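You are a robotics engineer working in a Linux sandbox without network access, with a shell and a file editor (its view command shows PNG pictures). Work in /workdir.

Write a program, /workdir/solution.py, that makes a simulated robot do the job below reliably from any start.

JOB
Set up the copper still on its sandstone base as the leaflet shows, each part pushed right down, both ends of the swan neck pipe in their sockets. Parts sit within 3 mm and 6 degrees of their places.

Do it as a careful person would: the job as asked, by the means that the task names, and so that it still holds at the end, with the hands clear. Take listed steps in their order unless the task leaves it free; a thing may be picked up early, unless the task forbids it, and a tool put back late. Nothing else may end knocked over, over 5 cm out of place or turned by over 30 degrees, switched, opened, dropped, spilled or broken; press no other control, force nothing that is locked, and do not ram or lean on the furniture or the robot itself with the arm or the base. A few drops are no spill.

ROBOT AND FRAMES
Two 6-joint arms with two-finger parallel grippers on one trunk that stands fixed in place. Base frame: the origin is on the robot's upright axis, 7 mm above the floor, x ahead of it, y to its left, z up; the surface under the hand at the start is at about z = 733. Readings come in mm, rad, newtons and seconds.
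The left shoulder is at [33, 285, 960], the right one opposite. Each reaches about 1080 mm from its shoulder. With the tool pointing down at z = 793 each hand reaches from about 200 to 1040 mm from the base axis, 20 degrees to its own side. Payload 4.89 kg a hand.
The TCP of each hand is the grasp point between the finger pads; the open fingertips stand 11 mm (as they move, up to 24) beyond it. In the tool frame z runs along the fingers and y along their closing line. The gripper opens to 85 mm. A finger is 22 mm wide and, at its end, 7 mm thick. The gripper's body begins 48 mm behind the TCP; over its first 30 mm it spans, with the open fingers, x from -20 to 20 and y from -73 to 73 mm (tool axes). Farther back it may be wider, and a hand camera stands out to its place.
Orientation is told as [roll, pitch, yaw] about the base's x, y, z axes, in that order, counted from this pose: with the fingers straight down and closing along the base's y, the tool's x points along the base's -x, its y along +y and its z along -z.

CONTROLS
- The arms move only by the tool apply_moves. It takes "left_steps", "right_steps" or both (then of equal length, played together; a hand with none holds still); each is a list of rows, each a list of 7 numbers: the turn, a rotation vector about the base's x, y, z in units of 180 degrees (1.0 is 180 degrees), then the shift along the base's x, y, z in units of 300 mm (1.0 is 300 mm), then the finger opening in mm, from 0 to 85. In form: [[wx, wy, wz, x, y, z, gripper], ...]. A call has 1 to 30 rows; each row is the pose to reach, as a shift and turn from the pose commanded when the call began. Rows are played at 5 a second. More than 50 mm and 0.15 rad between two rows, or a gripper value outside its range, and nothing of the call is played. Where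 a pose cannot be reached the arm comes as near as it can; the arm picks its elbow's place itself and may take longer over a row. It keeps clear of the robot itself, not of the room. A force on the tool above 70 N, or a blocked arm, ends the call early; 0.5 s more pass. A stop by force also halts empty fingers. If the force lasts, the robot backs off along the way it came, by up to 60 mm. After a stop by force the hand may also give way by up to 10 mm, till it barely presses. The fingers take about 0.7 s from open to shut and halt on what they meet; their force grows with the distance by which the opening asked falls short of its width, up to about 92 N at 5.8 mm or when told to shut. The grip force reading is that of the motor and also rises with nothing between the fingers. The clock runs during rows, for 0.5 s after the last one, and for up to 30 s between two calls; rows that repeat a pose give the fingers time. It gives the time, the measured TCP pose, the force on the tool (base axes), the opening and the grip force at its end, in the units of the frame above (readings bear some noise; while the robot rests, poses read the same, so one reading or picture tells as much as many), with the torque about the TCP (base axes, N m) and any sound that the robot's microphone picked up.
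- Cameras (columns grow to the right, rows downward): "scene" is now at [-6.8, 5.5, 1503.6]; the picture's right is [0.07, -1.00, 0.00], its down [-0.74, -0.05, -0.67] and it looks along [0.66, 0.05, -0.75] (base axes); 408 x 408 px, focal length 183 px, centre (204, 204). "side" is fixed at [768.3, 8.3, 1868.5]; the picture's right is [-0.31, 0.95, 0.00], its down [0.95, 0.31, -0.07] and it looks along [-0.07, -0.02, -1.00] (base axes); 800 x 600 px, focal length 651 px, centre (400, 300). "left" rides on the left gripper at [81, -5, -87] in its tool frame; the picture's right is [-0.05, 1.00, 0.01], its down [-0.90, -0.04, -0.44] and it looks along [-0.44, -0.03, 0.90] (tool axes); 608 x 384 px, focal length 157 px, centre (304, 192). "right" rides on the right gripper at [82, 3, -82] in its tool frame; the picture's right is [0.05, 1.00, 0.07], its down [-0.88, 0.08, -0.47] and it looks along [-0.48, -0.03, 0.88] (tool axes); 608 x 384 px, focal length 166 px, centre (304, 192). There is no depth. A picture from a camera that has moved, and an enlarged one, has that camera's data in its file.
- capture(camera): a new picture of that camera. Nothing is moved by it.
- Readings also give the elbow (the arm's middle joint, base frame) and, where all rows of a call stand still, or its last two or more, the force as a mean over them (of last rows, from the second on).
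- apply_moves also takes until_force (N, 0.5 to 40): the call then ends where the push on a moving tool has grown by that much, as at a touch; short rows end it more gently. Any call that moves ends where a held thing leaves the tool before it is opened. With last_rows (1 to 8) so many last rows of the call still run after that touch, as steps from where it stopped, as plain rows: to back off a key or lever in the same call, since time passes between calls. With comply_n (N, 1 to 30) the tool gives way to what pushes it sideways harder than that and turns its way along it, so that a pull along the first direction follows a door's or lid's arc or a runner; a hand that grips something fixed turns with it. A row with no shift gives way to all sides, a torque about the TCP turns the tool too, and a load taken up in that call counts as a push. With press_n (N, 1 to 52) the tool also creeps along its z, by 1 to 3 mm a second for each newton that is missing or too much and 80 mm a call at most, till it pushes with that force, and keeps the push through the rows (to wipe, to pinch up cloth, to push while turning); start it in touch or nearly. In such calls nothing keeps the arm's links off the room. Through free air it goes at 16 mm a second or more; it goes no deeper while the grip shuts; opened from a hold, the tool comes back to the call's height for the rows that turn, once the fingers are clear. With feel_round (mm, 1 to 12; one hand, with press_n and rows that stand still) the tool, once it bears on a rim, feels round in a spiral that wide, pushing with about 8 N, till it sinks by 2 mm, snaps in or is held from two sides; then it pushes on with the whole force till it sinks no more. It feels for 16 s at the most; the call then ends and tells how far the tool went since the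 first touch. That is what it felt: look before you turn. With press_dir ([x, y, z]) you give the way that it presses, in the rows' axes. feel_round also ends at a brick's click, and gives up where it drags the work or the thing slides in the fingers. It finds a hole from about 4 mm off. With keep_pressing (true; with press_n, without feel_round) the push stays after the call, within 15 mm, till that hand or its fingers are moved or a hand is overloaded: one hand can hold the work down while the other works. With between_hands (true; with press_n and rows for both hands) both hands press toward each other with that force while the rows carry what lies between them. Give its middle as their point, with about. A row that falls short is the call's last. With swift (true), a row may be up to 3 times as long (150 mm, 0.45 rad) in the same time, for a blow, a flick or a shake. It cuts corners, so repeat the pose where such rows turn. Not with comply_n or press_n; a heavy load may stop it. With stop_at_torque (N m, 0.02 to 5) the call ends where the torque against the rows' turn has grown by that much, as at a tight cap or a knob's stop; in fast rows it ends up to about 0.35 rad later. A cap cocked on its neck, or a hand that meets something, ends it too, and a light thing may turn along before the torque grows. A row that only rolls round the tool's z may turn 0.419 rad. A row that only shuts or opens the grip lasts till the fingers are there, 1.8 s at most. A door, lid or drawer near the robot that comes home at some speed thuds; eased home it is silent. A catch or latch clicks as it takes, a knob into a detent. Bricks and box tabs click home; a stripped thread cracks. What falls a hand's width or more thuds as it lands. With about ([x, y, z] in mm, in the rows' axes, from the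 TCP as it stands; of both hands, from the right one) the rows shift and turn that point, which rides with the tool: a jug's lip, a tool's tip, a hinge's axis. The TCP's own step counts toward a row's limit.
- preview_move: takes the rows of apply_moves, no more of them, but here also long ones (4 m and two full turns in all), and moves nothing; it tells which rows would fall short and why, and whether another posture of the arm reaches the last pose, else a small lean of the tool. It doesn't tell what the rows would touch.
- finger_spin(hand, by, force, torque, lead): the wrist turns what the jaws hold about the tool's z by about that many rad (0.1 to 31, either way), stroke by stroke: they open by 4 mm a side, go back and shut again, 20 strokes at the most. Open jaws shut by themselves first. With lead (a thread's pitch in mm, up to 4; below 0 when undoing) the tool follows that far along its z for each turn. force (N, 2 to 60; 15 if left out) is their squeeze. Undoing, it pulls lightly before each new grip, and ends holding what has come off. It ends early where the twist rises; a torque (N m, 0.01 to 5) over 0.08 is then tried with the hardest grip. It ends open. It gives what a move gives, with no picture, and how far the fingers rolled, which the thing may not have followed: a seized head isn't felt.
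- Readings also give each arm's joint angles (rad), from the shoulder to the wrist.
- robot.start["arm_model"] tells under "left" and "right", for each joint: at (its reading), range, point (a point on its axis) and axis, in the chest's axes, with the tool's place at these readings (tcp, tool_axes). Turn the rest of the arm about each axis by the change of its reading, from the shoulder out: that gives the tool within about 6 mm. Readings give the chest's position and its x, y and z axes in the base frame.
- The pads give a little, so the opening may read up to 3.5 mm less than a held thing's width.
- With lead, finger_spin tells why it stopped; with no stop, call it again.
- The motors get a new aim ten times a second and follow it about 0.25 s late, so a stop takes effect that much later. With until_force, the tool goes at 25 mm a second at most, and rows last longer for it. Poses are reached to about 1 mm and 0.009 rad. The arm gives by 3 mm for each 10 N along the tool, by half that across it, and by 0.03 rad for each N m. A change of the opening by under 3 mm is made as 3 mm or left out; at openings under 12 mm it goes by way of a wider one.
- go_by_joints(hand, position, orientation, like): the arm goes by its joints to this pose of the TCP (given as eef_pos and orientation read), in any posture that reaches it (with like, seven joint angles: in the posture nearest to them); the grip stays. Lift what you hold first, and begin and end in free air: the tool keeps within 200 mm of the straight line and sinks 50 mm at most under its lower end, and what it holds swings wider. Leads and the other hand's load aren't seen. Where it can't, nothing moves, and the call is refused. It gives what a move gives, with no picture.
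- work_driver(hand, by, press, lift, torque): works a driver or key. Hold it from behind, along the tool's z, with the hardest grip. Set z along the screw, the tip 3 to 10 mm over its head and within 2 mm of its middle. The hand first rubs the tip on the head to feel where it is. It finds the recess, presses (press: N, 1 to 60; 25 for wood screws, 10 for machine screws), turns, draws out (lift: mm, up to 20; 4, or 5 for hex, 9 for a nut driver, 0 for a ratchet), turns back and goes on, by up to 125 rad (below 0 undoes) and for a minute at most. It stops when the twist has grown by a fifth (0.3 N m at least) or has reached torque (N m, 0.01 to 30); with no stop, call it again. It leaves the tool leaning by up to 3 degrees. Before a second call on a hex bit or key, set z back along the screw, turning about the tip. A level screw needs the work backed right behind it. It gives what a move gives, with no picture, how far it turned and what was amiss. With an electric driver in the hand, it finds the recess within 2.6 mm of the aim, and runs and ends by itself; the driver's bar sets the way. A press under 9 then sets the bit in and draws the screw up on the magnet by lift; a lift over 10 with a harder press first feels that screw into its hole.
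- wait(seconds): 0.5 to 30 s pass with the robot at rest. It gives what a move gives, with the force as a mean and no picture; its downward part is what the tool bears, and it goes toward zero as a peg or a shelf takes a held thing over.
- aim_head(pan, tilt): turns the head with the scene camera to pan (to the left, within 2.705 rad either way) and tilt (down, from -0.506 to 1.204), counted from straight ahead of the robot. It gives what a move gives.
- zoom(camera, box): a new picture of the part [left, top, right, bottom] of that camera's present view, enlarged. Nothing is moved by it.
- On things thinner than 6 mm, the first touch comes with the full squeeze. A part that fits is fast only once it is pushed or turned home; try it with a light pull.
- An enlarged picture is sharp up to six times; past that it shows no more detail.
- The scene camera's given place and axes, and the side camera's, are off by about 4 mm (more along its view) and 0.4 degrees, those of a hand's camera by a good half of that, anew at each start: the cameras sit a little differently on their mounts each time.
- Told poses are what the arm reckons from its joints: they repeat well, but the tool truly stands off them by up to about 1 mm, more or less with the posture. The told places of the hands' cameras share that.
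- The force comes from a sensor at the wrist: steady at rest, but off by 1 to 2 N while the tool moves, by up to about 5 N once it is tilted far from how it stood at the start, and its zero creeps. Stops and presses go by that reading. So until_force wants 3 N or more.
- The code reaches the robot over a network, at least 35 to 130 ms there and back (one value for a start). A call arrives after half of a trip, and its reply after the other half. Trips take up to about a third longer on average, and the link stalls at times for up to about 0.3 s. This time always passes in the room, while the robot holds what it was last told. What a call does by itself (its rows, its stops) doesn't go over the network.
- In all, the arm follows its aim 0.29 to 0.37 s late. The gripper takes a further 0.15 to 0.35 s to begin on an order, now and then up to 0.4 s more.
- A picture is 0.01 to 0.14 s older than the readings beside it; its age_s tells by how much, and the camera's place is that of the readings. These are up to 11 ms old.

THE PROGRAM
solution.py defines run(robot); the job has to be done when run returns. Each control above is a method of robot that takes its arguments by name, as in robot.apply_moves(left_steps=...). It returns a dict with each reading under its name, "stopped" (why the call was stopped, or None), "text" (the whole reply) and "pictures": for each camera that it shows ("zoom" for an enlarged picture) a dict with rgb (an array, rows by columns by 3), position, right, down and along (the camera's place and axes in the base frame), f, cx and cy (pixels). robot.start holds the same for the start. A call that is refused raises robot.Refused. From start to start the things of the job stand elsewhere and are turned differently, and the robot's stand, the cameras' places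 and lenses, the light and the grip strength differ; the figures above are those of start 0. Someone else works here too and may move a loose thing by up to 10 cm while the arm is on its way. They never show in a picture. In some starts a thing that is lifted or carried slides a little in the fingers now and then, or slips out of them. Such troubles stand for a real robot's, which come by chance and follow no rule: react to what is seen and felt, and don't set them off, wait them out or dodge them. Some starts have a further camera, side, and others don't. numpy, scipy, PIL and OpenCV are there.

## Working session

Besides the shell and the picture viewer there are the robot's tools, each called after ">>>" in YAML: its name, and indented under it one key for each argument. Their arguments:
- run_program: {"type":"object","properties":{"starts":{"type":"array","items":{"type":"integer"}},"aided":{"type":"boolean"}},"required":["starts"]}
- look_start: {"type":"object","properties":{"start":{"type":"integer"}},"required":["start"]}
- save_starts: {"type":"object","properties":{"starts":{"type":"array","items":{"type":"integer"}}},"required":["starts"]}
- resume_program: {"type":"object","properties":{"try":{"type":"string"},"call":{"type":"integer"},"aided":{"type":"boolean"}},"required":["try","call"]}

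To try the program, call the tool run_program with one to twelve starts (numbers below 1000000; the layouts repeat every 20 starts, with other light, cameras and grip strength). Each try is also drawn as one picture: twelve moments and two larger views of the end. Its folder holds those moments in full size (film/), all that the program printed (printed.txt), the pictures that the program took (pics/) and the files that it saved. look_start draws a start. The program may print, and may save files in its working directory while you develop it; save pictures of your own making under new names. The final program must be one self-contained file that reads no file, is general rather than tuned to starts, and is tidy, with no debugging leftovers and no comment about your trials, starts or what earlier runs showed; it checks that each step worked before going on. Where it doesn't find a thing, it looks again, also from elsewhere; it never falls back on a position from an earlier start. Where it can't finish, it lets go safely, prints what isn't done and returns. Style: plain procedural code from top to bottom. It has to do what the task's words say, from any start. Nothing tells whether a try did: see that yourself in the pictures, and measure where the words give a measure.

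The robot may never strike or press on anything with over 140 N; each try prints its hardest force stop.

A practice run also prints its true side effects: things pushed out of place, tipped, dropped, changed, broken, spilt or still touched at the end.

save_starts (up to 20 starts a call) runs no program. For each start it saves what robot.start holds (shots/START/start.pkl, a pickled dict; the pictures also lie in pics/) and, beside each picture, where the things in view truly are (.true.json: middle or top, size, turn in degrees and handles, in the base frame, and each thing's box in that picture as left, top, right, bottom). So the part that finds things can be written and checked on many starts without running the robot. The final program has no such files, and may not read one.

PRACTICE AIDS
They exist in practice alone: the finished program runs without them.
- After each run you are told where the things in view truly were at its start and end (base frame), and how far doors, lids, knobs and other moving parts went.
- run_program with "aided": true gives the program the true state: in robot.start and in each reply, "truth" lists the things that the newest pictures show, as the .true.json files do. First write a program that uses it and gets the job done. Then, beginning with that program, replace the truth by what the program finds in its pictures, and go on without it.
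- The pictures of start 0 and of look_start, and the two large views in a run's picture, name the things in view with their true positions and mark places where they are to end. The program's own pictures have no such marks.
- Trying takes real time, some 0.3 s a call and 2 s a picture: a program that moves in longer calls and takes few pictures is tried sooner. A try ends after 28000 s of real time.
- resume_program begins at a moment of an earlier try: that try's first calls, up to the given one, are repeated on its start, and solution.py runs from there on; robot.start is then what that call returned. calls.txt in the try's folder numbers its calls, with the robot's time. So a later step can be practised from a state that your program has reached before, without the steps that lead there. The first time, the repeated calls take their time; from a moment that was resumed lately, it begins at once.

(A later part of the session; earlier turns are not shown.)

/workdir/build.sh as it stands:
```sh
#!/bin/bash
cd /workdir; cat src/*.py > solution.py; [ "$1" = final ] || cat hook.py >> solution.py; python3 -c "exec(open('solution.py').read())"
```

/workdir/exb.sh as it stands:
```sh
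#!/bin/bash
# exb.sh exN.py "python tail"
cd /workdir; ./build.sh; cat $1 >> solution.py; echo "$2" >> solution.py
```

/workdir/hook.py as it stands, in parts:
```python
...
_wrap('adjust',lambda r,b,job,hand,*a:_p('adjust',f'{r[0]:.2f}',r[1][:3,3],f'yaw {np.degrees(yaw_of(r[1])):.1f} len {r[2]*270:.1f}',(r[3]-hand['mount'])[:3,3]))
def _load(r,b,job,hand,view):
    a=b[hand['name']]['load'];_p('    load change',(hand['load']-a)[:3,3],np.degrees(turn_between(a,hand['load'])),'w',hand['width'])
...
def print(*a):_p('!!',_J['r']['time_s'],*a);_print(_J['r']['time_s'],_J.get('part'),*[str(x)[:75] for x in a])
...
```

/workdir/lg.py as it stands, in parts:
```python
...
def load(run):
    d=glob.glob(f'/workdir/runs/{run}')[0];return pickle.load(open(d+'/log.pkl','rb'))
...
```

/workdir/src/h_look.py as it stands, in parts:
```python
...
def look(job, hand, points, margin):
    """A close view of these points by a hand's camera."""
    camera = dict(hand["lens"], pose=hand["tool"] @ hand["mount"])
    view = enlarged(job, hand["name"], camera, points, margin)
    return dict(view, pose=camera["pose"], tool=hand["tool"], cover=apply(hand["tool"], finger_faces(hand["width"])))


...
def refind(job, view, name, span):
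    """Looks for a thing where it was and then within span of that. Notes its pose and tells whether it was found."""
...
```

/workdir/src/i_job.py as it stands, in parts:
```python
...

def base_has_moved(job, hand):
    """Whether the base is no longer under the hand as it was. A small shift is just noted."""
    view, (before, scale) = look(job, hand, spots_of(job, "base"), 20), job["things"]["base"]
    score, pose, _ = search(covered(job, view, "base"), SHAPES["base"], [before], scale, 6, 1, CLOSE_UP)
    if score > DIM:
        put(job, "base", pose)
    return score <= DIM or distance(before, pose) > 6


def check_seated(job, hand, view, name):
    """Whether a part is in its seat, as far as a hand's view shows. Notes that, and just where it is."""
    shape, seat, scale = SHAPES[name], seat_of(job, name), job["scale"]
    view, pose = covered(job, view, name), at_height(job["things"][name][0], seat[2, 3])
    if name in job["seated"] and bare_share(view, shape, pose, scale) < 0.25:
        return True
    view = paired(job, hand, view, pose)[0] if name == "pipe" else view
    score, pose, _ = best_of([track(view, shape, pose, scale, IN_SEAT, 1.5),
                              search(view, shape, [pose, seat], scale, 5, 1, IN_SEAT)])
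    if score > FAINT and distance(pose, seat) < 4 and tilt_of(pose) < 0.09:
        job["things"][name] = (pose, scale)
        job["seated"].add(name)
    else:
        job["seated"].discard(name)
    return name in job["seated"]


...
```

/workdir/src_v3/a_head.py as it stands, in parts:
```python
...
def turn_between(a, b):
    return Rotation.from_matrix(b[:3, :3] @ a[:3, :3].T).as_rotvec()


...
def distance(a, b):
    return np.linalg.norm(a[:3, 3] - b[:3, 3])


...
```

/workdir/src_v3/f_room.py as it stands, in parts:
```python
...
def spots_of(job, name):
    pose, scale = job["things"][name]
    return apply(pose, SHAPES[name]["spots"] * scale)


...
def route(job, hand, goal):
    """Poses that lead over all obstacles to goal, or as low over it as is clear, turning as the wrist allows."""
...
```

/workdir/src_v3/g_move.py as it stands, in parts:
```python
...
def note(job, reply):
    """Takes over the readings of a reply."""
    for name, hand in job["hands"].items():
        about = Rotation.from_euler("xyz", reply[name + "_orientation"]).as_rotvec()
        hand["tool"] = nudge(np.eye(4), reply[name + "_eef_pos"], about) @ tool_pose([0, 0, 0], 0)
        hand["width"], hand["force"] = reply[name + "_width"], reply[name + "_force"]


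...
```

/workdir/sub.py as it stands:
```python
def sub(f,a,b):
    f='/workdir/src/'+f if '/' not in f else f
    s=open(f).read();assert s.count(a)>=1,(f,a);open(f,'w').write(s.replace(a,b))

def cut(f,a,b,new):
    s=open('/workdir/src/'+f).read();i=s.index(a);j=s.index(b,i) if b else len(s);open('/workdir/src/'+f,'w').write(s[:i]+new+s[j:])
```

>>> run_program:
  starts: [167,168,169,170,171,172,173,174,175,176,177,178]
  aided: true

```text
start 167: the program crashed; ended at 70 s after 47 calls; force stops 0; side effects: still burner is still touched; picture: runs/022_start167/film.png
truly, at the start (base frame, mm): sandstone still base middle [727.0, 101.0, 800.0], turned -92.0 degrees; brass spirit burner middle [612.0, 61.0, 759.0], turned 101.0 degrees; iron stove drum middle [675.0, 434.0, 768.0], turned 97.0 degrees; copper still pot middle [602.0, 315.0, 777.0], turned -163.0 degrees; brass herb column middle [778.0, -151.0, 759.0], turned 139.0 degrees; copper onion dome middle [893.0, 230.0, 769.0], turned 26.0 degrees; blue scent flask middle [534.0, -345.0, 770.0], turned 149.0 degrees; iron ring bracket middle [651.0, -192.0, 751.0], turned -138.0 degrees; copper cooler drum middle [772.0, 292.0, 784.0], turned 76.0 degrees; copper swan neck pipe middle [957.0, -152.0, 803.0], turned -117.0 degrees; pipe holder middle [957.0, -152.0, 779.0], turned -117.0 degrees
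truly, at the end (base frame, mm): sandstone still base middle [727.0, 101.0, 800.0], turned -92.0 degrees; brass spirit burner middle [730.0, 174.0, 798.0], turned 113.0 degrees; iron stove drum middle [675.0, 434.0, 768.0], turned 97.0 degrees; copper still pot middle [602.0, 315.0, 777.0], turned -163.0 degrees; brass herb column middle [778.0, -151.0, 759.0], turned 139.0 degrees; copper onion dome middle [893.0, 230.0, 769.0], turned 26.0 degrees; blue scent flask middle [534.0, -345.0, 770.0], turned 149.0 degrees; iron ring bracket middle [651.0, -192.0, 751.0], turned -138.0 degrees; copper cooler drum middle [772.0, 292.0, 784.0], turned 76.0 degrees; copper swan neck pipe middle [957.0, -152.0, 803.0], turned -117.0 degrees; leaflet middle [1058.0, 232.0, 874.0], turned -89.0 degrees; pipe holder middle [957.0, -152.0, 779.0], turned -117.0 degrees
cpu 12
Traceback (most recent call last):
  File "solution.py", line 1524, in run
    _run(robot)
    ~~~~^^^^^^^
  File "solution.py", line 1445, in run
    stage(job)
    ~~~~~^^^^^
  File "solution.py", line 1413, in assemble
    install(job, name)
    ~~~~~~~^^^^^^^^^^^
  File "solution.py", line 1503, in install
    return _install(job,name)
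  File "solution.py", line 1395, in install
    insert(job, hand)
    ~~~~~~^^^^^^^^^^^
  File "solution.py", line 1324, in insert
    check_load(job, hand, look(job, hand, held_spots(job, hand), 15), FIRM_IN_HAND)
    ~~~~~~~~~~^^^^^^^^^^^^^^^^^^^^^^^^^^^^^^^^^^^^^^^^^^^^^^^^^^^^^^^^^^^^^^^^^^^^^
  File "solution.py", line 1460, in g
    r=f(*a,**k);after(r,before,*a,**k);return r
                ~~~~~^^^^^^^^^^^^^^^^^
TypeError: _load() takes 5 positional arguments but 6 were given

start 168: the program crashed; ended at 67 s after 45 calls; force stops 0; side effects: still burner is still touched; picture: runs/022_start168/film.png
truly, at the start (base frame, mm): sandstone still base middle [605.0, -94.0, 792.0], turned 174.0 degrees; brass spirit burner middle [513.0, -445.0, 751.0], turned -179.0 degrees; iron stove drum middle [861.0, -179.0, 759.0], turned -37.0 degrees; copper still pot middle [549.0, 95.0, 769.0], turned 43.0 degrees; brass herb column middle [685.0, 98.0, 751.0], turned -114.0 degrees; copper onion dome middle [566.0, 220.0, 760.0], turned -179.0 degrees; blue scent flask middle [890.0, 233.0, 762.0], turned -138.0 degrees; iron ring bracket middle [514.0, -290.0, 743.0], turned -150.0 degrees; copper cooler drum middle [698.0, -265.0, 776.0], turned -112.0 degrees; copper swan neck pipe middle [851.0, -377.0, 795.0], turned -137.0 degrees
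truly, at the end (base frame, mm): sandstone still base middle [605.0, -94.0, 792.0], turned 174.0 degrees; brass spirit burner middle [677.0, -102.0, 791.0], turned -146.0 degrees; iron stove drum middle [861.0, -179.0, 759.0], turned -37.0 degrees; copper still pot middle [549.0, 95.0, 769.0], turned 43.0 degrees; brass herb column middle [685.0, 98.0, 751.0], turned -114.0 degrees; copper onion dome middle [566.0, 220.0, 760.0], turned -179.0 degrees; blue scent flask middle [890.0, 233.0, 762.0], turned -138.0 degrees; iron ring bracket middle [514.0, -290.0, 743.0], turned -150.0 degrees; copper cooler drum middle [698.0, -265.0, 776.0], turned -112.0 degrees; copper swan neck pipe middle [851.0, -377.0, 795.0], turned -137.0 degrees; pipe holder middle [851.0, -377.0, 771.0], turned -137.0 degrees; leaflet middle [1066.0, 56.0, 864.0], turned -93.0 degrees
cpu 12
Traceback (most recent call last):
  File "solution.py", line 1524, in run
    _run(robot)
    ~~~~^^^^^^^
  File "solution.py", line 1445, in run
    stage(job)
    ~~~~~^^^^^
  File "solution.py", line 1413, in assemble
    install(job, name)
    ~~~~~~~^^^^^^^^^^^
  File "solution.py", line 1503, in install
    return _install(job,name)
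  File "solution.py", line 1395, in install
    insert(job, hand)
    ~~~~~~^^^^^^^^^^^
  File "solution.py", line 1324, in insert
    check_load(job, hand, look(job, hand, held_spots(job, hand), 15), FIRM_IN_HAND)
    ~~~~~~~~~~^^^^^^^^^^^^^^^^^^^^^^^^^^^^^^^^^^^^^^^^^^^^^^^^^^^^^^^^^^^^^^^^^^^^^
  File "solution.py", line 1460, in g
    r=f(*a,**k);after(r,before,*a,**k);return r
                ~~~~~^^^^^^^^^^^^^^^^^
TypeError: _load() takes 5 positional arguments but 6 were given

start 169: the program crashed; ended at 65 s after 45 calls; force stops 0; side effects: still burner is still touched; picture: runs/022_start169/film.png
truly, at the start (base frame, mm): sandstone still base middle [589.0, 243.0, 803.0], turned -121.0 degrees; brass spirit burner middle [828.0, 434.0, 764.0], turned 139.0 degrees; iron stove drum middle [611.0, -207.0, 772.0], turned 166.0 degrees; copper still pot middle [642.0, -42.0, 781.0], turned -152.0 degrees; brass herb column middle [813.0, 134.0, 764.0], turned 58.0 degrees; copper onion dome middle [730.0, 520.0, 773.0], turned 166.0 degrees; blue scent flask middle [866.0, -282.0, 774.0], turned -77.0 degrees; iron ring bracket middle [506.0, -8.0, 756.0], turned -77.0 degrees; copper cooler drum middle [814.0, 250.0, 788.0], turned -74.0 degrees; copper swan neck pipe middle [894.0, -113.0, 806.0], turned -88.0 degrees; pipe holder middle [894.0, -113.0, 783.0], turned -88.0 degrees; leaflet middle [1008.0, 280.0, 887.0], turned -97.0 degrees; bag of rose petals middle [1016.0, -412.0, 765.0], turned -76.0 degrees
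truly, at the end (base frame, mm): sandstone still base middle [589.0, 243.0, 803.0], turned -121.0 degrees; brass spirit burner middle [624.0, 303.0, 803.0], turned 123.0 degrees; iron stove drum middle [611.0, -207.0, 772.0], turned 166.0 degrees; copper still pot middle [642.0, -42.0, 781.0], turned -152.0 degrees; brass herb column middle [813.0, 134.0, 764.0], turned 58.0 degrees; copper onion dome middle [730.0, 520.0, 773.0], turned 166.0 degrees; blue scent flask middle [866.0, -282.0, 774.0], turned -77.0 degrees; iron ring bracket middle [506.0, -8.0, 756.0], turned -77.0 degrees; copper cooler drum middle [814.0, 250.0, 788.0], turned -74.0 degrees; copper swan neck pipe middle [894.0, -113.0, 806.0], turned -88.0 degrees; leaflet middle [1008.0, 280.0, 887.0], turned -97.0 degrees
cpu 11
Traceback (most recent call last):
  File "solution.py", line 1524, in run
    _run(robot)
    ~~~~^^^^^^^
  File "solution.py", line 1445, in run
    stage(job)
    ~~~~~^^^^^
  File "solution.py", line 1413, in assemble
    install(job, name)
    ~~~~~~~^^^^^^^^^^^
  File "solution.py", line 1503, in install
    return _install(job,name)
  File "solution.py", line 1395, in install
    insert(job, hand)
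    ~~~~~~^^^^^^^^^^^
  File "solution.py", line 1324, in insert
    check_load(job, hand, look(job, hand, held_spots(job, hand), 15), FIRM_IN_HAND)
    ~~~~~~~~~~^^^^^^^^^^^^^^^^^^^^^^^^^^^^^^^^^^^^^^^^^^^^^^^^^^^^^^^^^^^^^^^^^^^^^
  File "solution.py", line 1460, in g
    r=f(*a,**k);after(r,before,*a,**k);return r
                ~~~~~^^^^^^^^^^^^^^^^^
TypeError: _load() takes 5 positional arguments but 6 were given

start 170: the program crashed; ended at 66 s after 45 calls; force stops 0; side effects: still burner is still touched; picture: runs/022_start170/film.png
truly, at the start (base frame, mm): sandstone still base middle [701.0, 122.0, 805.0], turned -69.0 degrees; brass spirit burner middle [751.0, 485.0, 768.0], turned -53.0 degrees; iron stove drum middle [619.0, -273.0, 776.0], turned -173.0 degrees; copper still pot middle [689.0, -158.0, 784.0], turned 119.0 degrees; brass herb column middle [526.0, -250.0, 768.0], turned 92.0 degrees; copper onion dome middle [743.0, 358.0, 777.0], turned 97.0 degrees; blue scent flask middle [484.0, 129.0, 778.0], turned 148.0 degrees; iron ring bracket middle [575.0, -3.0, 761.0], turned -87.0 degrees; copper cooler drum middle [429.0, 293.0, 790.0], turned 128.0 degrees; copper swan neck pipe middle [916.0, -82.0, 808.0], turned -70.0 degrees
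truly, at the end (base frame, mm): sandstone still base middle [701.0, 122.0, 805.0], turned -69.0 degrees; brass spirit burner middle [677.0, 183.0, 805.0], turned -73.0 degrees; iron stove drum middle [619.0, -273.0, 776.0], turned -173.0 degrees; copper still pot middle [689.0, -158.0, 784.0], turned 119.0 degrees; brass herb column middle [526.0, -250.0, 768.0], turned 92.0 degrees; copper onion dome middle [743.0, 358.0, 777.0], turned 97.0 degrees; blue scent flask middle [484.0, 129.0, 778.0], turned 148.0 degrees; iron ring bracket middle [575.0, -3.0, 761.0], turned -87.0 degrees; copper cooler drum middle [429.0, 293.0, 790.0], turned 128.0 degrees; copper swan neck pipe middle [916.0, -82.0, 808.0], turned -70.0 degrees; leaflet middle [950.0, 262.0, 887.0], turned -81.0 degrees; pipe holder middle [916.0, -82.0, 786.0], turned -70.0 degrees
cpu 11
Traceback (most recent call last):
  File "solution.py", line 1524, in run
    _run(robot)
    ~~~~^^^^^^^
  File "solution.py", line 1445, in run
    stage(job)
    ~~~~~^^^^^
  File "solution.py", line 1413, in assemble
    install(job, name)
    ~~~~~~~^^^^^^^^^^^
  File "solution.py", line 1503, in install
    return _install(job,name)
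  File "solution.py", line 1395, in install
    insert(job, hand)
    ~~~~~~^^^^^^^^^^^
  File "solution.py", line 1324, in insert
    check_load(job, hand, look(job, hand, held_spots(job, hand), 15), FIRM_IN_HAND)
    ~~~~~~~~~~^^^^^^^^^^^^^^^^^^^^^^^^^^^^^^^^^^^^^^^^^^^^^^^^^^^^^^^^^^^^^^^^^^^^^
  File "solution.py", line 1460, in g
    r=f(*a,**k);after(r,before,*a,**k);return r
                ~~~~~^^^^^^^^^^^^^^^^^
TypeError: _load() takes 5 positional arguments but 6 were given

start 171: the program crashed; ended at 66 s after 45 calls; force stops 0; side effects: still burner is still touched; picture: runs/022_start171/film.png
truly, at the start (base frame, mm): sandstone still base middle [643.0, 31.0, 806.0], turned -79.0 degrees; brass spirit burner middle [469.0, 102.0, 764.0], turned -57.0 degrees; iron stove drum middle [684.0, -239.0, 773.0], turned 34.0 degrees; copper still pot middle [645.0, 400.0, 782.0], turned 88.0 degrees; brass herb column middle [786.0, -116.0, 764.0], turned 23.0 degrees; copper onion dome middle [765.0, 165.0, 774.0], turned 74.0 degrees; blue scent flask middle [393.0, -234.0, 775.0], turned 78.0 degrees; iron ring bracket middle [467.0, -49.0, 756.0], turned 161.0 degrees; copper cooler drum middle [599.0, 257.0, 789.0], turned 60.0 degrees; copper swan neck pipe middle [817.0, -268.0, 809.0], turned -88.0 degrees; leaflet middle [962.0, 147.0, 874.0], turned -88.0 degrees; pipe holder middle [817.0, -268.0, 784.0], turned -88.0 degrees
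truly, at the end (base frame, mm): sandstone still base middle [643.0, 31.0, 806.0], turned -79.0 degrees; brass spirit burner middle [629.0, 104.0, 804.0], turned -48.0 degrees; iron stove drum middle [684.0, -239.0, 773.0], turned 34.0 degrees; copper still pot middle [645.0, 400.0, 782.0], turned 88.0 degrees; brass herb column middle [786.0, -116.0, 764.0], turned 23.0 degrees; copper onion dome middle [765.0, 165.0, 774.0], turned 74.0 degrees; blue scent flask middle [393.0, -234.0, 775.0], turned 78.0 degrees; iron ring bracket middle [467.0, -49.0, 756.0], turned 161.0 degrees; copper cooler drum middle [599.0, 257.0, 789.0], turned 60.0 degrees; copper swan neck pipe middle [817.0, -268.0, 809.0], turned -88.0 degrees; leaflet middle [962.0, 147.0, 874.0], turned -88.0 degrees; pipe holder middle [817.0, -268.0, 784.0], turned -88.0 degrees
cpu 13
Traceback (most recent call last):
  File "solution.py", line 1524, in run
    _run(robot)
    ~~~~^^^^^^^
  File "solution.py", line 1445, in run
    stage(job)
    ~~~~~^^^^^
  File "solution.py", line 1413, in assemble
    install(job, name)
    ~~~~~~~^^^^^^^^^^^
  File "solution.py", line 1503, in install
    return _install(job,name)
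  File "solution.py", line 1395, in install
    insert(job, hand)
    ~~~~~~^^^^^^^^^^^
  File "solution.py", line 1324, in insert
    check_load(job, hand, look(job, hand, held_spots(job, hand), 15), FIRM_IN_HAND)
    ~~~~~~~~~~^^^^^^^^^^^^^^^^^^^^^^^^^^^^^^^^^^^^^^^^^^^^^^^^^^^^^^^^^^^^^^^^^^^^^
  File "solution.py", line 1460, in g
    r=f(*a,**k);after(r,before,*a,**k);return r
                ~~~~~^^^^^^^^^^^^^^^^^
TypeError: _load() takes 5 positional arguments but 6 were given

start 172: the program crashed; ended at 69 s after 45 calls; force stops 0; side effects: still burner is still touched; picture: runs/022_start172/film.png
truly, at the start (base frame, mm): sandstone still base middle [793.0, -54.0, 800.0], turned -70.0 degrees; brass spirit burner middle [641.0, 162.0, 763.0], turned 129.0 degrees; iron stove drum middle [987.0, -106.0, 771.0], turned -11.0 degrees; copper still pot middle [792.0, 359.0, 779.0], turned -146.0 degrees; brass herb column middle [608.0, -240.0, 763.0], turned -43.0 degrees; copper onion dome middle [876.0, 311.0, 772.0], turned 74.0 degrees; blue scent flask middle [823.0, 198.0, 773.0], turned 124.0 degrees; iron ring bracket middle [769.0, -256.0, 756.0], turned -71.0 degrees; copper cooler drum middle [711.0, -332.0, 785.0], turned -116.0 degrees; copper swan neck pipe middle [922.0, -321.0, 803.0], turned -115.0 degrees; pipe holder middle [922.0, -321.0, 781.0], turned -115.0 degrees
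truly, at the end (base frame, mm): sandstone still base middle [793.0, -54.0, 800.0], turned -70.0 degrees; brass spirit burner middle [770.0, 8.0, 801.0], turned 117.0 degrees; iron stove drum middle [987.0, -106.0, 771.0], turned -11.0 degrees; copper still pot middle [792.0, 359.0, 779.0], turned -146.0 degrees; brass herb column middle [608.0, -240.0, 763.0], turned -43.0 degrees; copper onion dome middle [876.0, 311.0, 772.0], turned 74.0 degrees; blue scent flask middle [823.0, 198.0, 773.0], turned 124.0 degrees; iron ring bracket middle [769.0, -256.0, 756.0], turned -71.0 degrees; copper cooler drum middle [711.0, -332.0, 785.0], turned -116.0 degrees; copper swan neck pipe middle [922.0, -321.0, 803.0], turned -115.0 degrees; leaflet middle [1076.0, 188.0, 887.0], turned -94.0 degrees; pipe holder middle [922.0, -321.0, 781.0], turned -115.0 degrees
cpu 13
Traceback (most recent call last):
  File "solution.py", line 1524, in run
    _run(robot)
    ~~~~^^^^^^^
  File "solution.py", line 1445, in run
    stage(job)
    ~~~~~^^^^^
  File "solution.py", line 1413, in assemble
    install(job, name)
    ~~~~~~~^^^^^^^^^^^
  File "solution.py", line 1503, in install
    return _install(job,name)
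  File "solution.py", line 1395, in install
    insert(job, hand)
    ~~~~~~^^^^^^^^^^^
  File "solution.py", line 1324, in insert
    check_load(job, hand, look(job, hand, held_spots(job, hand), 15), FIRM_IN_HAND)
    ~~~~~~~~~~^^^^^^^^^^^^^^^^^^^^^^^^^^^^^^^^^^^^^^^^^^^^^^^^^^^^^^^^^^^^^^^^^^^^^
  File "solution.py", line 1460, in g
    r=f(*a,**k);after(r,before,*a,**k);return r
                ~~~~~^^^^^^^^^^^^^^^^^
TypeError: _load() takes 5 positional arguments but 6 were given

start 173: the program crashed; ended at 66 s after 45 calls; force stops 0; side effects: still burner is still touched; picture: runs/022_start173/film.png
truly, at the start (base frame, mm): sandstone still base middle [605.0, -14.0, 801.0], turned -175.0 degrees; brass spirit burner middle [699.0, 273.0, 761.0], turned 71.0 degrees; iron stove drum middle [843.0, 75.0, 769.0], turned 71.0 degrees; copper still pot middle [621.0, 458.0, 778.0], turned 11.0 degrees; brass herb column middle [731.0, -243.0, 761.0], turned -156.0 degrees; copper onion dome middle [641.0, -358.0, 770.0], turned -45.0 degrees; blue scent flask middle [654.0, -198.0, 771.0], turned 113.0 degrees; iron ring bracket middle [482.0, -172.0, 752.0], turned -103.0 degrees; copper cooler drum middle [789.0, 235.0, 785.0], turned 0.0 degrees; copper swan neck pipe middle [849.0, -157.0, 804.0], turned -100.0 degrees
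truly, at the end (base frame, mm): sandstone still base middle [605.0, -14.0, 801.0], turned -175.0 degrees; brass spirit burner middle [676.0, -8.0, 800.0], turned 45.0 degrees; iron stove drum middle [843.0, 75.0, 769.0], turned 71.0 degrees; copper still pot middle [621.0, 458.0, 778.0], turned 11.0 degrees; brass herb column middle [731.0, -243.0, 761.0], turned -156.0 degrees; copper onion dome middle [641.0, -358.0, 770.0], turned -45.0 degrees; blue scent flask middle [654.0, -198.0, 771.0], turned 113.0 degrees; iron ring bracket middle [482.0, -172.0, 752.0], turned -103.0 degrees; copper cooler drum middle [789.0, 235.0, 785.0], turned 0.0 degrees; copper swan neck pipe middle [849.0, -157.0, 804.0], turned -100.0 degrees; pipe holder middle [849.0, -157.0, 780.0], turned -100.0 degrees; leaflet middle [1059.0, 175.0, 881.0], turned -92.0 degrees
cpu 11
Traceback (most recent call last):
  File "solution.py", line 1524, in run
    _run(robot)
    ~~~~^^^^^^^
  File "solution.py", line 1445, in run
    stage(job)
    ~~~~~^^^^^
  File "solution.py", line 1413, in assemble
    install(job, name)
    ~~~~~~~^^^^^^^^^^^
  File "solution.py", line 1503, in install
    return _install(job,name)
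  File "solution.py", line 1395, in install
    insert(job, hand)
    ~~~~~~^^^^^^^^^^^
  File "solution.py", line 1324, in insert
    check_load(job, hand, look(job, hand, held_spots(job, hand), 15), FIRM_IN_HAND)
    ~~~~~~~~~~^^^^^^^^^^^^^^^^^^^^^^^^^^^^^^^^^^^^^^^^^^^^^^^^^^^^^^^^^^^^^^^^^^^^^
  File "solution.py", line 1460, in g
    r=f(*a,**k);after(r,before,*a,**k);return r
                ~~~~~^^^^^^^^^^^^^^^^^
TypeError: _load() takes 5 positional arguments but 6 were given

start 174: the program crashed; ended at 71 s after 45 calls; force stops 0; side effects: still burner is still touched; picture: runs/022_start174/film.png
truly, at the start (base frame, mm): sandstone still base middle [745.0, 204.0, 793.0], turned -159.0 degrees; brass spirit burner middle [664.0, -275.0, 757.0], turned 82.0 degrees; iron stove drum middle [772.0, 62.0, 764.0], turned 80.0 degrees; copper still pot middle [857.0, 418.0, 773.0], turned 28.0 degrees; brass herb column middle [556.0, 364.0, 757.0], turned -62.0 degrees; copper onion dome middle [910.0, -77.0, 765.0], turned -158.0 degrees; blue scent flask middle [686.0, 544.0, 766.0], turned 28.0 degrees; iron ring bracket middle [577.0, -14.0, 749.0], turned -29.0 degrees; copper cooler drum middle [966.0, -19.0, 779.0], turned 123.0 degrees; copper swan neck pipe middle [767.0, -122.0, 796.0], turned -60.0 degrees
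truly, at the end (base frame, mm): sandstone still base middle [745.0, 204.0, 793.0], turned -159.0 degrees; brass spirit burner middle [805.0, 227.0, 794.0], turned 114.0 degrees; iron stove drum middle [772.0, 62.0, 764.0], turned 80.0 degrees; copper still pot middle [857.0, 418.0, 773.0], turned 28.0 degrees; brass herb column middle [556.0, 364.0, 757.0], turned -62.0 degrees; copper onion dome middle [910.0, -77.0, 765.0], turned -158.0 degrees; blue scent flask middle [686.0, 544.0, 766.0], turned 28.0 degrees; iron ring bracket middle [577.0, -14.0, 749.0], turned -29.0 degrees; copper cooler drum middle [966.0, -19.0, 779.0], turned 123.0 degrees; copper swan neck pipe middle [767.0, -122.0, 796.0], turned -60.0 degrees; leaflet middle [1036.0, 225.0, 862.0], turned -84.0 degrees; pipe holder middle [767.0, -122.0, 774.0], turned -60.0 degrees; bag of rose petals middle [1066.0, -133.0, 758.0], turned -82.0 degrees
cpu 12
Traceback (most recent call last):
  File "solution.py", line 1524, in run
    _run(robot)
    ~~~~^^^^^^^
  File "solution.py", line 1445, in run
    stage(job)
    ~~~~~^^^^^
  File "solution.py", line 1413, in assemble
    install(job, name)
    ~~~~~~~^^^^^^^^^^^
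  File "solution.py", line 1503, in install
    return _install(job,name)
  File "solution.py", line 1395, in install
    insert(job, hand)
    ~~~~~~^^^^^^^^^^^
  File "solution.py", line 1324, in insert
    check_load(job, hand, look(job, hand, held_spots(job, hand), 15), FIRM_IN_HAND)
    ~~~~~~~~~~^^^^^^^^^^^^^^^^^^^^^^^^^^^^^^^^^^^^^^^^^^^^^^^^^^^^^^^^^^^^^^^^^^^^^
  File "solution.py", line 1460, in g
    r=f(*a,**k);after(r,before,*a,**k);return r
                ~~~~~^^^^^^^^^^^^^^^^^
TypeError: _load() takes 5 positional arguments but 6 were given

start 175: the program crashed; ended at 69 s after 45 calls; force stops 0; side effects: still burner is still touched; picture: runs/022_start175/film.png
truly, at the start (base frame, mm): sandstone still base middle [563.0, -12.0, 810.0], turned -118.0 degrees; brass spirit burner middle [590.0, -374.0, 768.0], turned 49.0 degrees; iron stove drum middle [865.0, -210.0, 777.0], turned -96.0 degrees; copper still pot middle [689.0, 412.0, 786.0], turned 179.0 degrees; brass herb column middle [612.0, -268.0, 768.0], turned -65.0 degrees; copper onion dome middle [758.0, -19.0, 778.0], turned -114.0 degrees; blue scent flask middle [776.0, 199.0, 779.0], turned -138.0 degrees; iron ring bracket middle [415.0, -209.0, 760.0], turned 71.0 degrees; copper cooler drum middle [518.0, 255.0, 793.0], turned 164.0 degrees; copper swan neck pipe middle [745.0, -187.0, 813.0], turned -104.0 degrees; pipe holder middle [745.0, -187.0, 788.0], turned -104.0 degrees; leaflet middle [999.0, 225.0, 887.0], turned -91.0 degrees
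truly, at the end (base frame, mm): sandstone still base middle [563.0, -12.0, 810.0], turned -118.0 degrees; brass spirit burner middle [597.0, 53.0, 809.0], turned 75.0 degrees; iron stove drum middle [865.0, -210.0, 777.0], turned -96.0 degrees; copper still pot middle [689.0, 412.0, 786.0], turned 179.0 degrees; brass herb column middle [612.0, -268.0, 768.0], turned -65.0 degrees; copper onion dome middle [758.0, -19.0, 778.0], turned -114.0 degrees; blue scent flask middle [776.0, 199.0, 779.0], turned -138.0 degrees; iron ring bracket middle [415.0, -209.0, 760.0], turned 71.0 degrees; copper cooler drum middle [518.0, 255.0, 793.0], turned 164.0 degrees; copper swan neck pipe middle [745.0, -187.0, 813.0], turned -104.0 degrees; pipe holder middle [745.0, -187.0, 788.0], turned -104.0 degrees; leaflet middle [999.0, 225.0, 887.0], turned -91.0 degrees
cpu 12
Traceback (most recent call last):
  File "solution.py", line 1524, in run
    _run(robot)
    ~~~~^^^^^^^
  File "solution.py", line 1445, in run
    stage(job)
    ~~~~~^^^^^
  File "solution.py", line 1413, in assemble
    install(job, name)
    ~~~~~~~^^^^^^^^^^^
  File "solution.py", line 1503, in install
    return _install(job,name)
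  File "solution.py", line 1395, in install
    insert(job, hand)
    ~~~~~~^^^^^^^^^^^
  File "solution.py", line 1324, in insert
    check_load(job, hand, look(job, hand, held_spots(job, hand), 15), FIRM_IN_HAND)
    ~~~~~~~~~~^^^^^^^^^^^^^^^^^^^^^^^^^^^^^^^^^^^^^^^^^^^^^^^^^^^^^^^^^^^^^^^^^^^^^
  File "solution.py", line 1460, in g
    r=f(*a,**k);after(r,before,*a,**k);return r
                ~~~~~^^^^^^^^^^^^^^^^^
TypeError: _load() takes 5 positional arguments but 6 were given

start 176: the program crashed; ended at 69 s after 45 calls; force stops 0; side effects: still burner is still touched; picture: runs/022_start176/film.png
truly, at the start (base frame, mm): sandstone still base middle [527.0, 56.0, 805.0], turned -126.0 degrees; brass spirit burner middle [627.0, 413.0, 765.0], turned -162.0 degrees; iron stove drum middle [749.0, 85.0, 773.0], turned -44.0 degrees; copper still pot middle [446.0, 481.0, 782.0], turned 122.0 degrees; brass herb column middle [346.0, 152.0, 765.0], turned -68.0 degrees; copper onion dome middle [477.0, -151.0, 774.0], turned -136.0 degrees; blue scent flask middle [636.0, -121.0, 775.0], turned 132.0 degrees; iron ring bracket middle [343.0, -187.0, 757.0], turned -85.0 degrees; copper cooler drum middle [661.0, -277.0, 789.0], turned 144.0 degrees; copper swan neck pipe middle [748.0, -104.0, 808.0], turned -119.0 degrees; leaflet middle [925.0, 288.0, 878.0], turned -95.0 degrees; pipe holder middle [748.0, -104.0, 784.0], turned -119.0 degrees
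truly, at the end (base frame, mm): sandstone still base middle [527.0, 56.0, 805.0], turned -126.0 degrees; brass spirit burner middle [569.0, 114.0, 805.0], turned 175.0 degrees; iron stove drum middle [749.0, 85.0, 773.0], turned -44.0 degrees; copper still pot middle [446.0, 481.0, 782.0], turned 122.0 degrees; brass herb column middle [346.0, 152.0, 765.0], turned -68.0 degrees; copper onion dome middle [477.0, -151.0, 774.0], turned -136.0 degrees; blue scent flask middle [636.0, -121.0, 775.0], turned 132.0 degrees; iron ring bracket middle [343.0, -187.0, 757.0], turned -85.0 degrees; copper cooler drum middle [661.0, -277.0, 789.0], turned 144.0 degrees; copper swan neck pipe middle [748.0, -104.0, 808.0], turned -119.0 degrees; pipe holder middle [748.0, -104.0, 784.0], turned -119.0 degrees; leaflet middle [925.0, 288.0, 878.0], turned -95.0 degrees
cpu 13
Traceback (most recent call last):
  File "solution.py", line 1524, in run
    _run(robot)
    ~~~~^^^^^^^
  File "solution.py", line 1445, in run
    stage(job)
    ~~~~~^^^^^
  File "solution.py", line 1413, in assemble
    install(job, name)
    ~~~~~~~^^^^^^^^^^^
  File "solution.py", line 1503, in install
    return _install(job,name)
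  File "solution.py", line 1395, in install
    insert(job, hand)
    ~~~~~~^^^^^^^^^^^
  File "solution.py", line 1324, in insert
    check_load(job, hand, look(job, hand, held_spots(job, hand), 15), FIRM_IN_HAND)
    ~~~~~~~~~~^^^^^^^^^^^^^^^^^^^^^^^^^^^^^^^^^^^^^^^^^^^^^^^^^^^^^^^^^^^^^^^^^^^^^
  File "solution.py", line 1460, in g
    r=f(*a,**k);after(r,before,*a,**k);return r
                ~~~~~^^^^^^^^^^^^^^^^^
TypeError: _load() takes 5 positional arguments but 6 were given

start 177: the program crashed; ended at 70 s after 46 calls; force stops 0; side effects: still burner is still touched; picture: runs/022_start177/film.png
truly, at the start (base frame, mm): sandstone still base middle [678.0, 109.0, 794.0], turned -117.0 degrees; brass spirit burner middle [479.0, 232.0, 753.0], turned 169.0 degrees; iron stove drum middle [683.0, 487.0, 762.0], turned -98.0 degrees; copper still pot middle [632.0, 356.0, 771.0], turned 37.0 degrees; brass herb column middle [551.0, -195.0, 753.0], turned -69.0 degrees; copper onion dome middle [461.0, 390.0, 763.0], turned -17.0 degrees; blue scent flask middle [474.0, 28.0, 764.0], turned 17.0 degrees; iron ring bracket middle [709.0, -210.0, 745.0], turned -33.0 degrees; copper cooler drum middle [410.0, -81.0, 778.0], turned -11.0 degrees; copper swan neck pipe middle [869.0, -125.0, 797.0], turned -58.0 degrees; leaflet middle [933.0, 241.0, 863.0], turned -89.0 degrees; pipe holder middle [869.0, -125.0, 773.0], turned -58.0 degrees
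truly, at the end (base frame, mm): sandstone still base middle [678.0, 109.0, 794.0], turned -117.0 degrees; brass spirit burner middle [711.0, 175.0, 793.0], turned 174.0 degrees; iron stove drum middle [683.0, 487.0, 762.0], turned -98.0 degrees; copper still pot middle [632.0, 356.0, 771.0], turned 37.0 degrees; brass herb column middle [551.0, -195.0, 753.0], turned -69.0 degrees; copper onion dome middle [461.0, 390.0, 763.0], turned -17.0 degrees; blue scent flask middle [474.0, 28.0, 764.0], turned 17.0 degrees; iron ring bracket middle [709.0, -210.0, 745.0], turned -33.0 degrees; copper cooler drum middle [410.0, -81.0, 778.0], turned -11.0 degrees; copper swan neck pipe middle [869.0, -125.0, 797.0], turned -58.0 degrees; leaflet middle [933.0, 241.0, 863.0], turned -89.0 degrees; pipe holder middle [869.0, -125.0, 773.0], turned -58.0 degrees
cpu 11
Traceback (most recent call last):
  File "solution.py", line 1524, in run
    _run(robot)
    ~~~~^^^^^^^
  File "solution.py", line 1445, in run
    stage(job)
    ~~~~~^^^^^
  File "solution.py", line 1413, in assemble
    install(job, name)
    ~~~~~~~^^^^^^^^^^^
  File "solution.py", line 1503, in install
    return _install(job,name)
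  File "solution.py", line 1395, in install
    insert(job, hand)
    ~~~~~~^^^^^^^^^^^
  File "solution.py", line 1324, in insert
    check_load(job, hand, look(job, hand, held_spots(job, hand), 15), FIRM_IN_HAND)
    ~~~~~~~~~~^^^^^^^^^^^^^^^^^^^^^^^^^^^^^^^^^^^^^^^^^^^^^^^^^^^^^^^^^^^^^^^^^^^^^
  File "solution.py", line 1460, in g
    r=f(*a,**k);after(r,before,*a,**k);return r
                ~~~~~^^^^^^^^^^^^^^^^^
TypeError: _load() takes 5 positional arguments but 6 were given

start 178: the program crashed; ended at 65 s after 45 calls; force stops 0; side effects: still burner is still touched; picture: runs/022_start178/film.png
truly, at the start (base frame, mm): sandstone still base middle [614.0, 33.0, 803.0], turned -101.0 degrees; brass spirit burner middle [547.0, 243.0, 764.0], turned 163.0 degrees; iron stove drum middle [484.0, 47.0, 772.0], turned 10.0 degrees; copper still pot middle [538.0, 372.0, 781.0], turned -152.0 degrees; brass herb column middle [697.0, 261.0, 764.0], turned 26.0 degrees; copper onion dome middle [478.0, -254.0, 773.0], turned 91.0 degrees; blue scent flask middle [686.0, -386.0, 774.0], turned -101.0 degrees; iron ring bracket middle [750.0, -292.0, 756.0], turned 168.0 degrees; copper cooler drum middle [422.0, -44.0, 787.0], turned 71.0 degrees; copper swan neck pipe middle [846.0, -201.0, 806.0], turned -63.0 degrees; leaflet middle [903.0, 212.0, 873.0], turned -96.0 degrees
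truly, at the end (base frame, mm): sandstone still base middle [614.0, 33.0, 803.0], turned -101.0 degrees; brass spirit burner middle [627.0, 101.0, 802.0], turned 154.0 degrees; iron stove drum middle [484.0, 47.0, 772.0], turned 10.0 degrees; copper still pot middle [538.0, 372.0, 781.0], turned -152.0 degrees; brass herb column middle [697.0, 261.0, 764.0], turned 26.0 degrees; copper onion dome middle [478.0, -254.0, 773.0], turned 91.0 degrees; blue scent flask middle [686.0, -386.0, 774.0], turned -101.0 degrees; iron ring bracket middle [750.0, -292.0, 756.0], turned 168.0 degrees; copper cooler drum middle [422.0, -44.0, 787.0], turned 71.0 degrees; copper swan neck pipe middle [846.0, -201.0, 806.0], turned -63.0 degrees; leaflet middle [903.0, 212.0, 873.0], turned -96.0 degrees; pipe holder middle [846.0, -201.0, 782.0], turned -63.0 degrees
cpu 10
Traceback (most recent call last):
  File "solution.py", line 1524, in run
    _run(robot)
    ~~~~^^^^^^^
  File "solution.py", line 1445, in run
    stage(job)
    ~~~~~^^^^^
  File "solution.py", line 1413, in assemble
    install(job, name)
    ~~~~~~~^^^^^^^^^^^
  File "solution.py", line 1503, in install
    return _install(job,name)
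  File "solution.py", line 1395, in install
    insert(job, hand)
    ~~~~~~^^^^^^^^^^^
  File "solution.py", line 1324, in insert
    check_load(job, hand, look(job, hand, held_spots(job, hand), 15), FIRM_IN_HAND)
    ~~~~~~~~~~^^^^^^^^^^^^^^^^^^^^^^^^^^^^^^^^^^^^^^^^^^^^^^^^^^^^^^^^^^^^^^^^^^^^^
  File "solution.py", line 1460, in g
    r=f(*a,**k);after(r,before,*a,**k);return r
                ~~~~~^^^^^^^^^^^^^^^^^
TypeError: _load() takes 5 positional arguments but 6 were given
```

```bash
cd /workdir && sed -i 's/def _load(r,b,job,hand,view):/def _load(r,b,job,hand,*a):/' hook.py && ./build.sh && rm -rf runs/022_*/pics
```

```text
(no output)
```

>>> run_program:
  starts: [167]
  aided: true

```text
start 167: the program ran to its end; ended at 337 s after 212 calls; force stops 0; side effects: none; picture: runs/023_start167/film.png
truly, at the start (base frame, mm): sandstone still base middle [727.0, 101.0, 800.0], turned -92.0 degrees; brass spirit burner middle [612.0, 61.0, 759.0], turned 101.0 degrees; iron stove drum middle [675.0, 434.0, 768.0], turned 97.0 degrees; copper still pot middle [602.0, 315.0, 777.0], turned -163.0 degrees; brass herb column middle [778.0, -151.0, 759.0], turned 139.0 degrees; copper onion dome middle [893.0, 230.0, 769.0], turned 26.0 degrees; blue scent flask middle [534.0, -345.0, 770.0], turned 149.0 degrees; iron ring bracket middle [651.0, -192.0, 751.0], turned -138.0 degrees; copper cooler drum middle [772.0, 292.0, 784.0], turned 76.0 degrees; copper swan neck pipe middle [957.0, -152.0, 803.0], turned -117.0 degrees; pipe holder middle [957.0, -152.0, 779.0], turned -117.0 degrees
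truly, at the end (base frame, mm): sandstone still base middle [726.0, 102.0, 800.0], turned -92.0 degrees; brass spirit burner middle [729.0, 175.0, 780.0], turned 112.0 degrees; iron stove drum middle [729.0, 174.0, 789.0], turned 69.0 degrees; copper still pot middle [729.0, 175.0, 849.0], turned 178.0 degrees; brass herb column middle [729.0, 175.0, 899.0], turned 150.0 degrees; copper onion dome middle [730.0, 175.0, 941.0], turned 22.0 degrees; blue scent flask middle [724.0, 24.0, 791.0], turned 116.0 degrees; iron ring bracket middle [740.0, 23.0, 842.0], turned -92.0 degrees; copper cooler drum middle [724.0, 23.0, 872.0], turned 31.0 degrees; copper swan neck pipe middle [725.0, 99.0, 955.0], turned -93.0 degrees
337.2 pipe The still is set up.
ENDS burn 0.7/0 stov 0.6/0 pot 0.6/0 colu 0.6/0 dome 1.1/0 flas 0.7/0 brac 0.5/2 cool 0.8/2 pipe 1.2/2
cpu 36
```

```bash
cd /workdir && grep -E "base_has|bare|HIGH|CENTRE|SEATED" runs/023_start167/trace.txt | cut -c1-100
```

```text
    HIGH burner -0.2 76.3
    15 base_has_moved base 0.94 [ 0.   0.4 -0. ] 0.997
    CENTRE [-0.9 -1.1 -0.1] [-0.3 -0.1 -1.1]
    SEATED burner True [-0.1 -0.6] tilt 0.3
    HIGH stove 0.1 107.8
    21 base_has_moved base 0.76 [-0.2 -0.1 -0. ] 0.999
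    CENTRE [0. 0. 0.] [0. 0. 0.]
    SEATED stove True [0.2 0.4] tilt 0.2
    bare 0.84
    SEATED stove True [0.7 0.3] tilt 0.8
    HIGH pot -0.1 132.8
    27 base_has_moved base 0.96 [ 0.1  0.2 -0. ] 0.998
    CENTRE [0. 0. 0.] [0. 0. 0.]
    SEATED pot True [-0.1  0.5] tilt 0.3
    bare 1.0
    SEATED pot True [-0.2  0.8] tilt 0.5
    HIGH column 0.3 160.2
    33 base_has_moved base 0.94 [-0.1  0.3 -0. ] 0.999
    CENTRE [0. 0. 0.] [0. 0. 0.]
    SEATED column True [0.1 0.6] tilt 0.2
    bare 1.0
    SEATED column True [0.8 0.6] tilt 1.1
    HIGH dome 0.2 188.0
    39 base_has_moved base 0.93 [-0.  -0.2  0. ] 1.000
    CENTRE [0. 0. 0.] [0. 0. 0.]
    SEATED dome True [-0.2  0.7] tilt 0.5
    HIGH flask 0.3 220.1
    45 base_has_moved base 0.96 [ 0.2  0.3 -0. ] 1.000
    CENTRE [0. 0. 0.] [0. 0. 0.]
    SEATED flask True [-0.1 -0.2] tilt 0.5
    HIGH bracket 0.7 254.4
    51 base_has_moved base 0.85 [-0.4  0.  -0. ] 0.999
    CENTRE [0. 0. 0.] [0. 0. 0.]
    SEATED bracket True [-0.1  0.1] tilt 0.3
    bare 0.93
    SEATED bracket True [-0.   0.2] tilt 1.3
    HIGH cooler 0.4 288.3
    57 base_has_moved base 0.89 [ 0.1  0.3 -0. ] 0.999
    CENTRE [-0.8 -0.9  0.2] [ 0.  -0.7 -0.7]
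    SEATED cooler True [ 0.4 -0.9] tilt 1.1
    bare 0.7
    SEATED dome True [-0.4  0.7] tilt 0.5
    bare 0.74
    SEATED cooler True [ 0.1 -0.5] tilt 2.2
    HIGH pipe 0.2 326.8
    65 base_has_moved base 0.95 [-0.2 -0.  -0. ] 1.001
    CENTRE [-0.5  2.2  0.4] [-0.7  0.1 -0.4]
    SEATED pipe True [-0.3 -1.2] tilt 1.4
```

```bash
cd /workdir && python3 - <<'E'
from sub import *
cut('i_job.py','def base_has_moved','def check_seated','''def base_has_moved(job, hand):
    """Finds the base anew, and tells whether it has gone further than a part that is pushed in may drag it."""
    before = job["things"]["base"][0]
    found = refind(job, look(job, hand, spots_of(job, "base"), 40), "base", 150)
    return not found or distance(before, job["things"]["base"][0]) > 7


''')
E
cat > at.py <<'E'
import pickle,sys,re
for run in sys.argv[1:]:
    S=pickle.load(open(f'runs/{run}/states.pkl','rb'));C=[l.split() for l in open(f'runs/{run}/calls.txt')]
    print(run,[(n,max(int(c[0]) for c in C if float(c[1])<=t+0.9 and (float(c[1])<=t+0.05 or c[3]=='zoom'))) for t,n,_ in S])
E
python3 at.py 023_start167 021_start163 021_start164 021_start160 021_start153
```

```text
023_start167 [('burner', 36), ('stove', 55), ('pot', 73), ('column', 91), ('dome', 109), ('flask', 127), ('bracket', 146), ('cooler', 167), ('pipe', 187)]
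021_start163 [('burner', 27), ('stove', 45), ('pot', 64), ('column', 82), ('dome', 99), ('flask', 117), ('bracket', 136), ('cooler', 154), ('pipe', 172)]
021_start164 [('burner', 27), ('stove', 46), ('pot', 64), ('column', 82), ('dome', 100), ('flask', 118), ('bracket', 136), ('cooler', 154), ('pipe', 172)]
021_start160 [('burner', 27), ('stove', 45), ('pot', 64), ('column', 81), ('dome', 100), ('flask', 118), ('bracket', 137), ('cooler', 157), ('pipe', 176)]
021_start153 [('burner', 27), ('stove', 45), ('pot', 63), ('column', 81), ('dome', 100), ('flask', 118), ('bracket', 136), ('cooler', 154), ('pipe', 173)]
```

```bash
cd /workdir && cat > ex9.py <<'E'

_travel=travel;_rng=None;_dropped=set()
def travel(job,hand,goal):
    global _rng
    if _rng is None:_rng=np.random.default_rng(int(job['table']*1000)+SEED)
    name=hand['holds']
    if name and _sys._getframe(1).f_code.co_name=='insert' and name not in _dropped:
        _dropped.add(name)
        if _rng.random()<PROB and name in WHICH:
            way=route(job,hand,goal);n=len(way)
            far=[i for i,p in enumerate(way) if np.linalg.norm((p-job['things']['base'][0])[:2,3])>NEAR]
            k=max(int(_rng.integers(1,max(len(far),2)))-2,0);k=min(k,24);start=hand['aim'];way=way[:k+4]
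            rows=[[*turn_between(start,p)/np.pi,*(p-start)[:3,3]/300,0 if i<k else min(hand['held_width']+25,85)] for i,p in enumerate(way)]
            note(job,job['robot'].apply_moves(**{hand['name']+'_steps':np.array(rows).tolist()}));hand['aim']=way[-1]
            job['robot'].wait(seconds=1)
            T=[(t['centre'],t['tilt']) for t in job['robot'].capture(camera='scene')['truth'] if name in t['name'] and 'holder' not in t['name']]
            raise RuntimeError(f'DROP {T}')
    _travel(job,hand,goal)
E
./exb.sh ex9.py "SEED,PROB,NEAR,WHICH=0,0.8,110,list(PARTS)"
```

```text
(no output)
```

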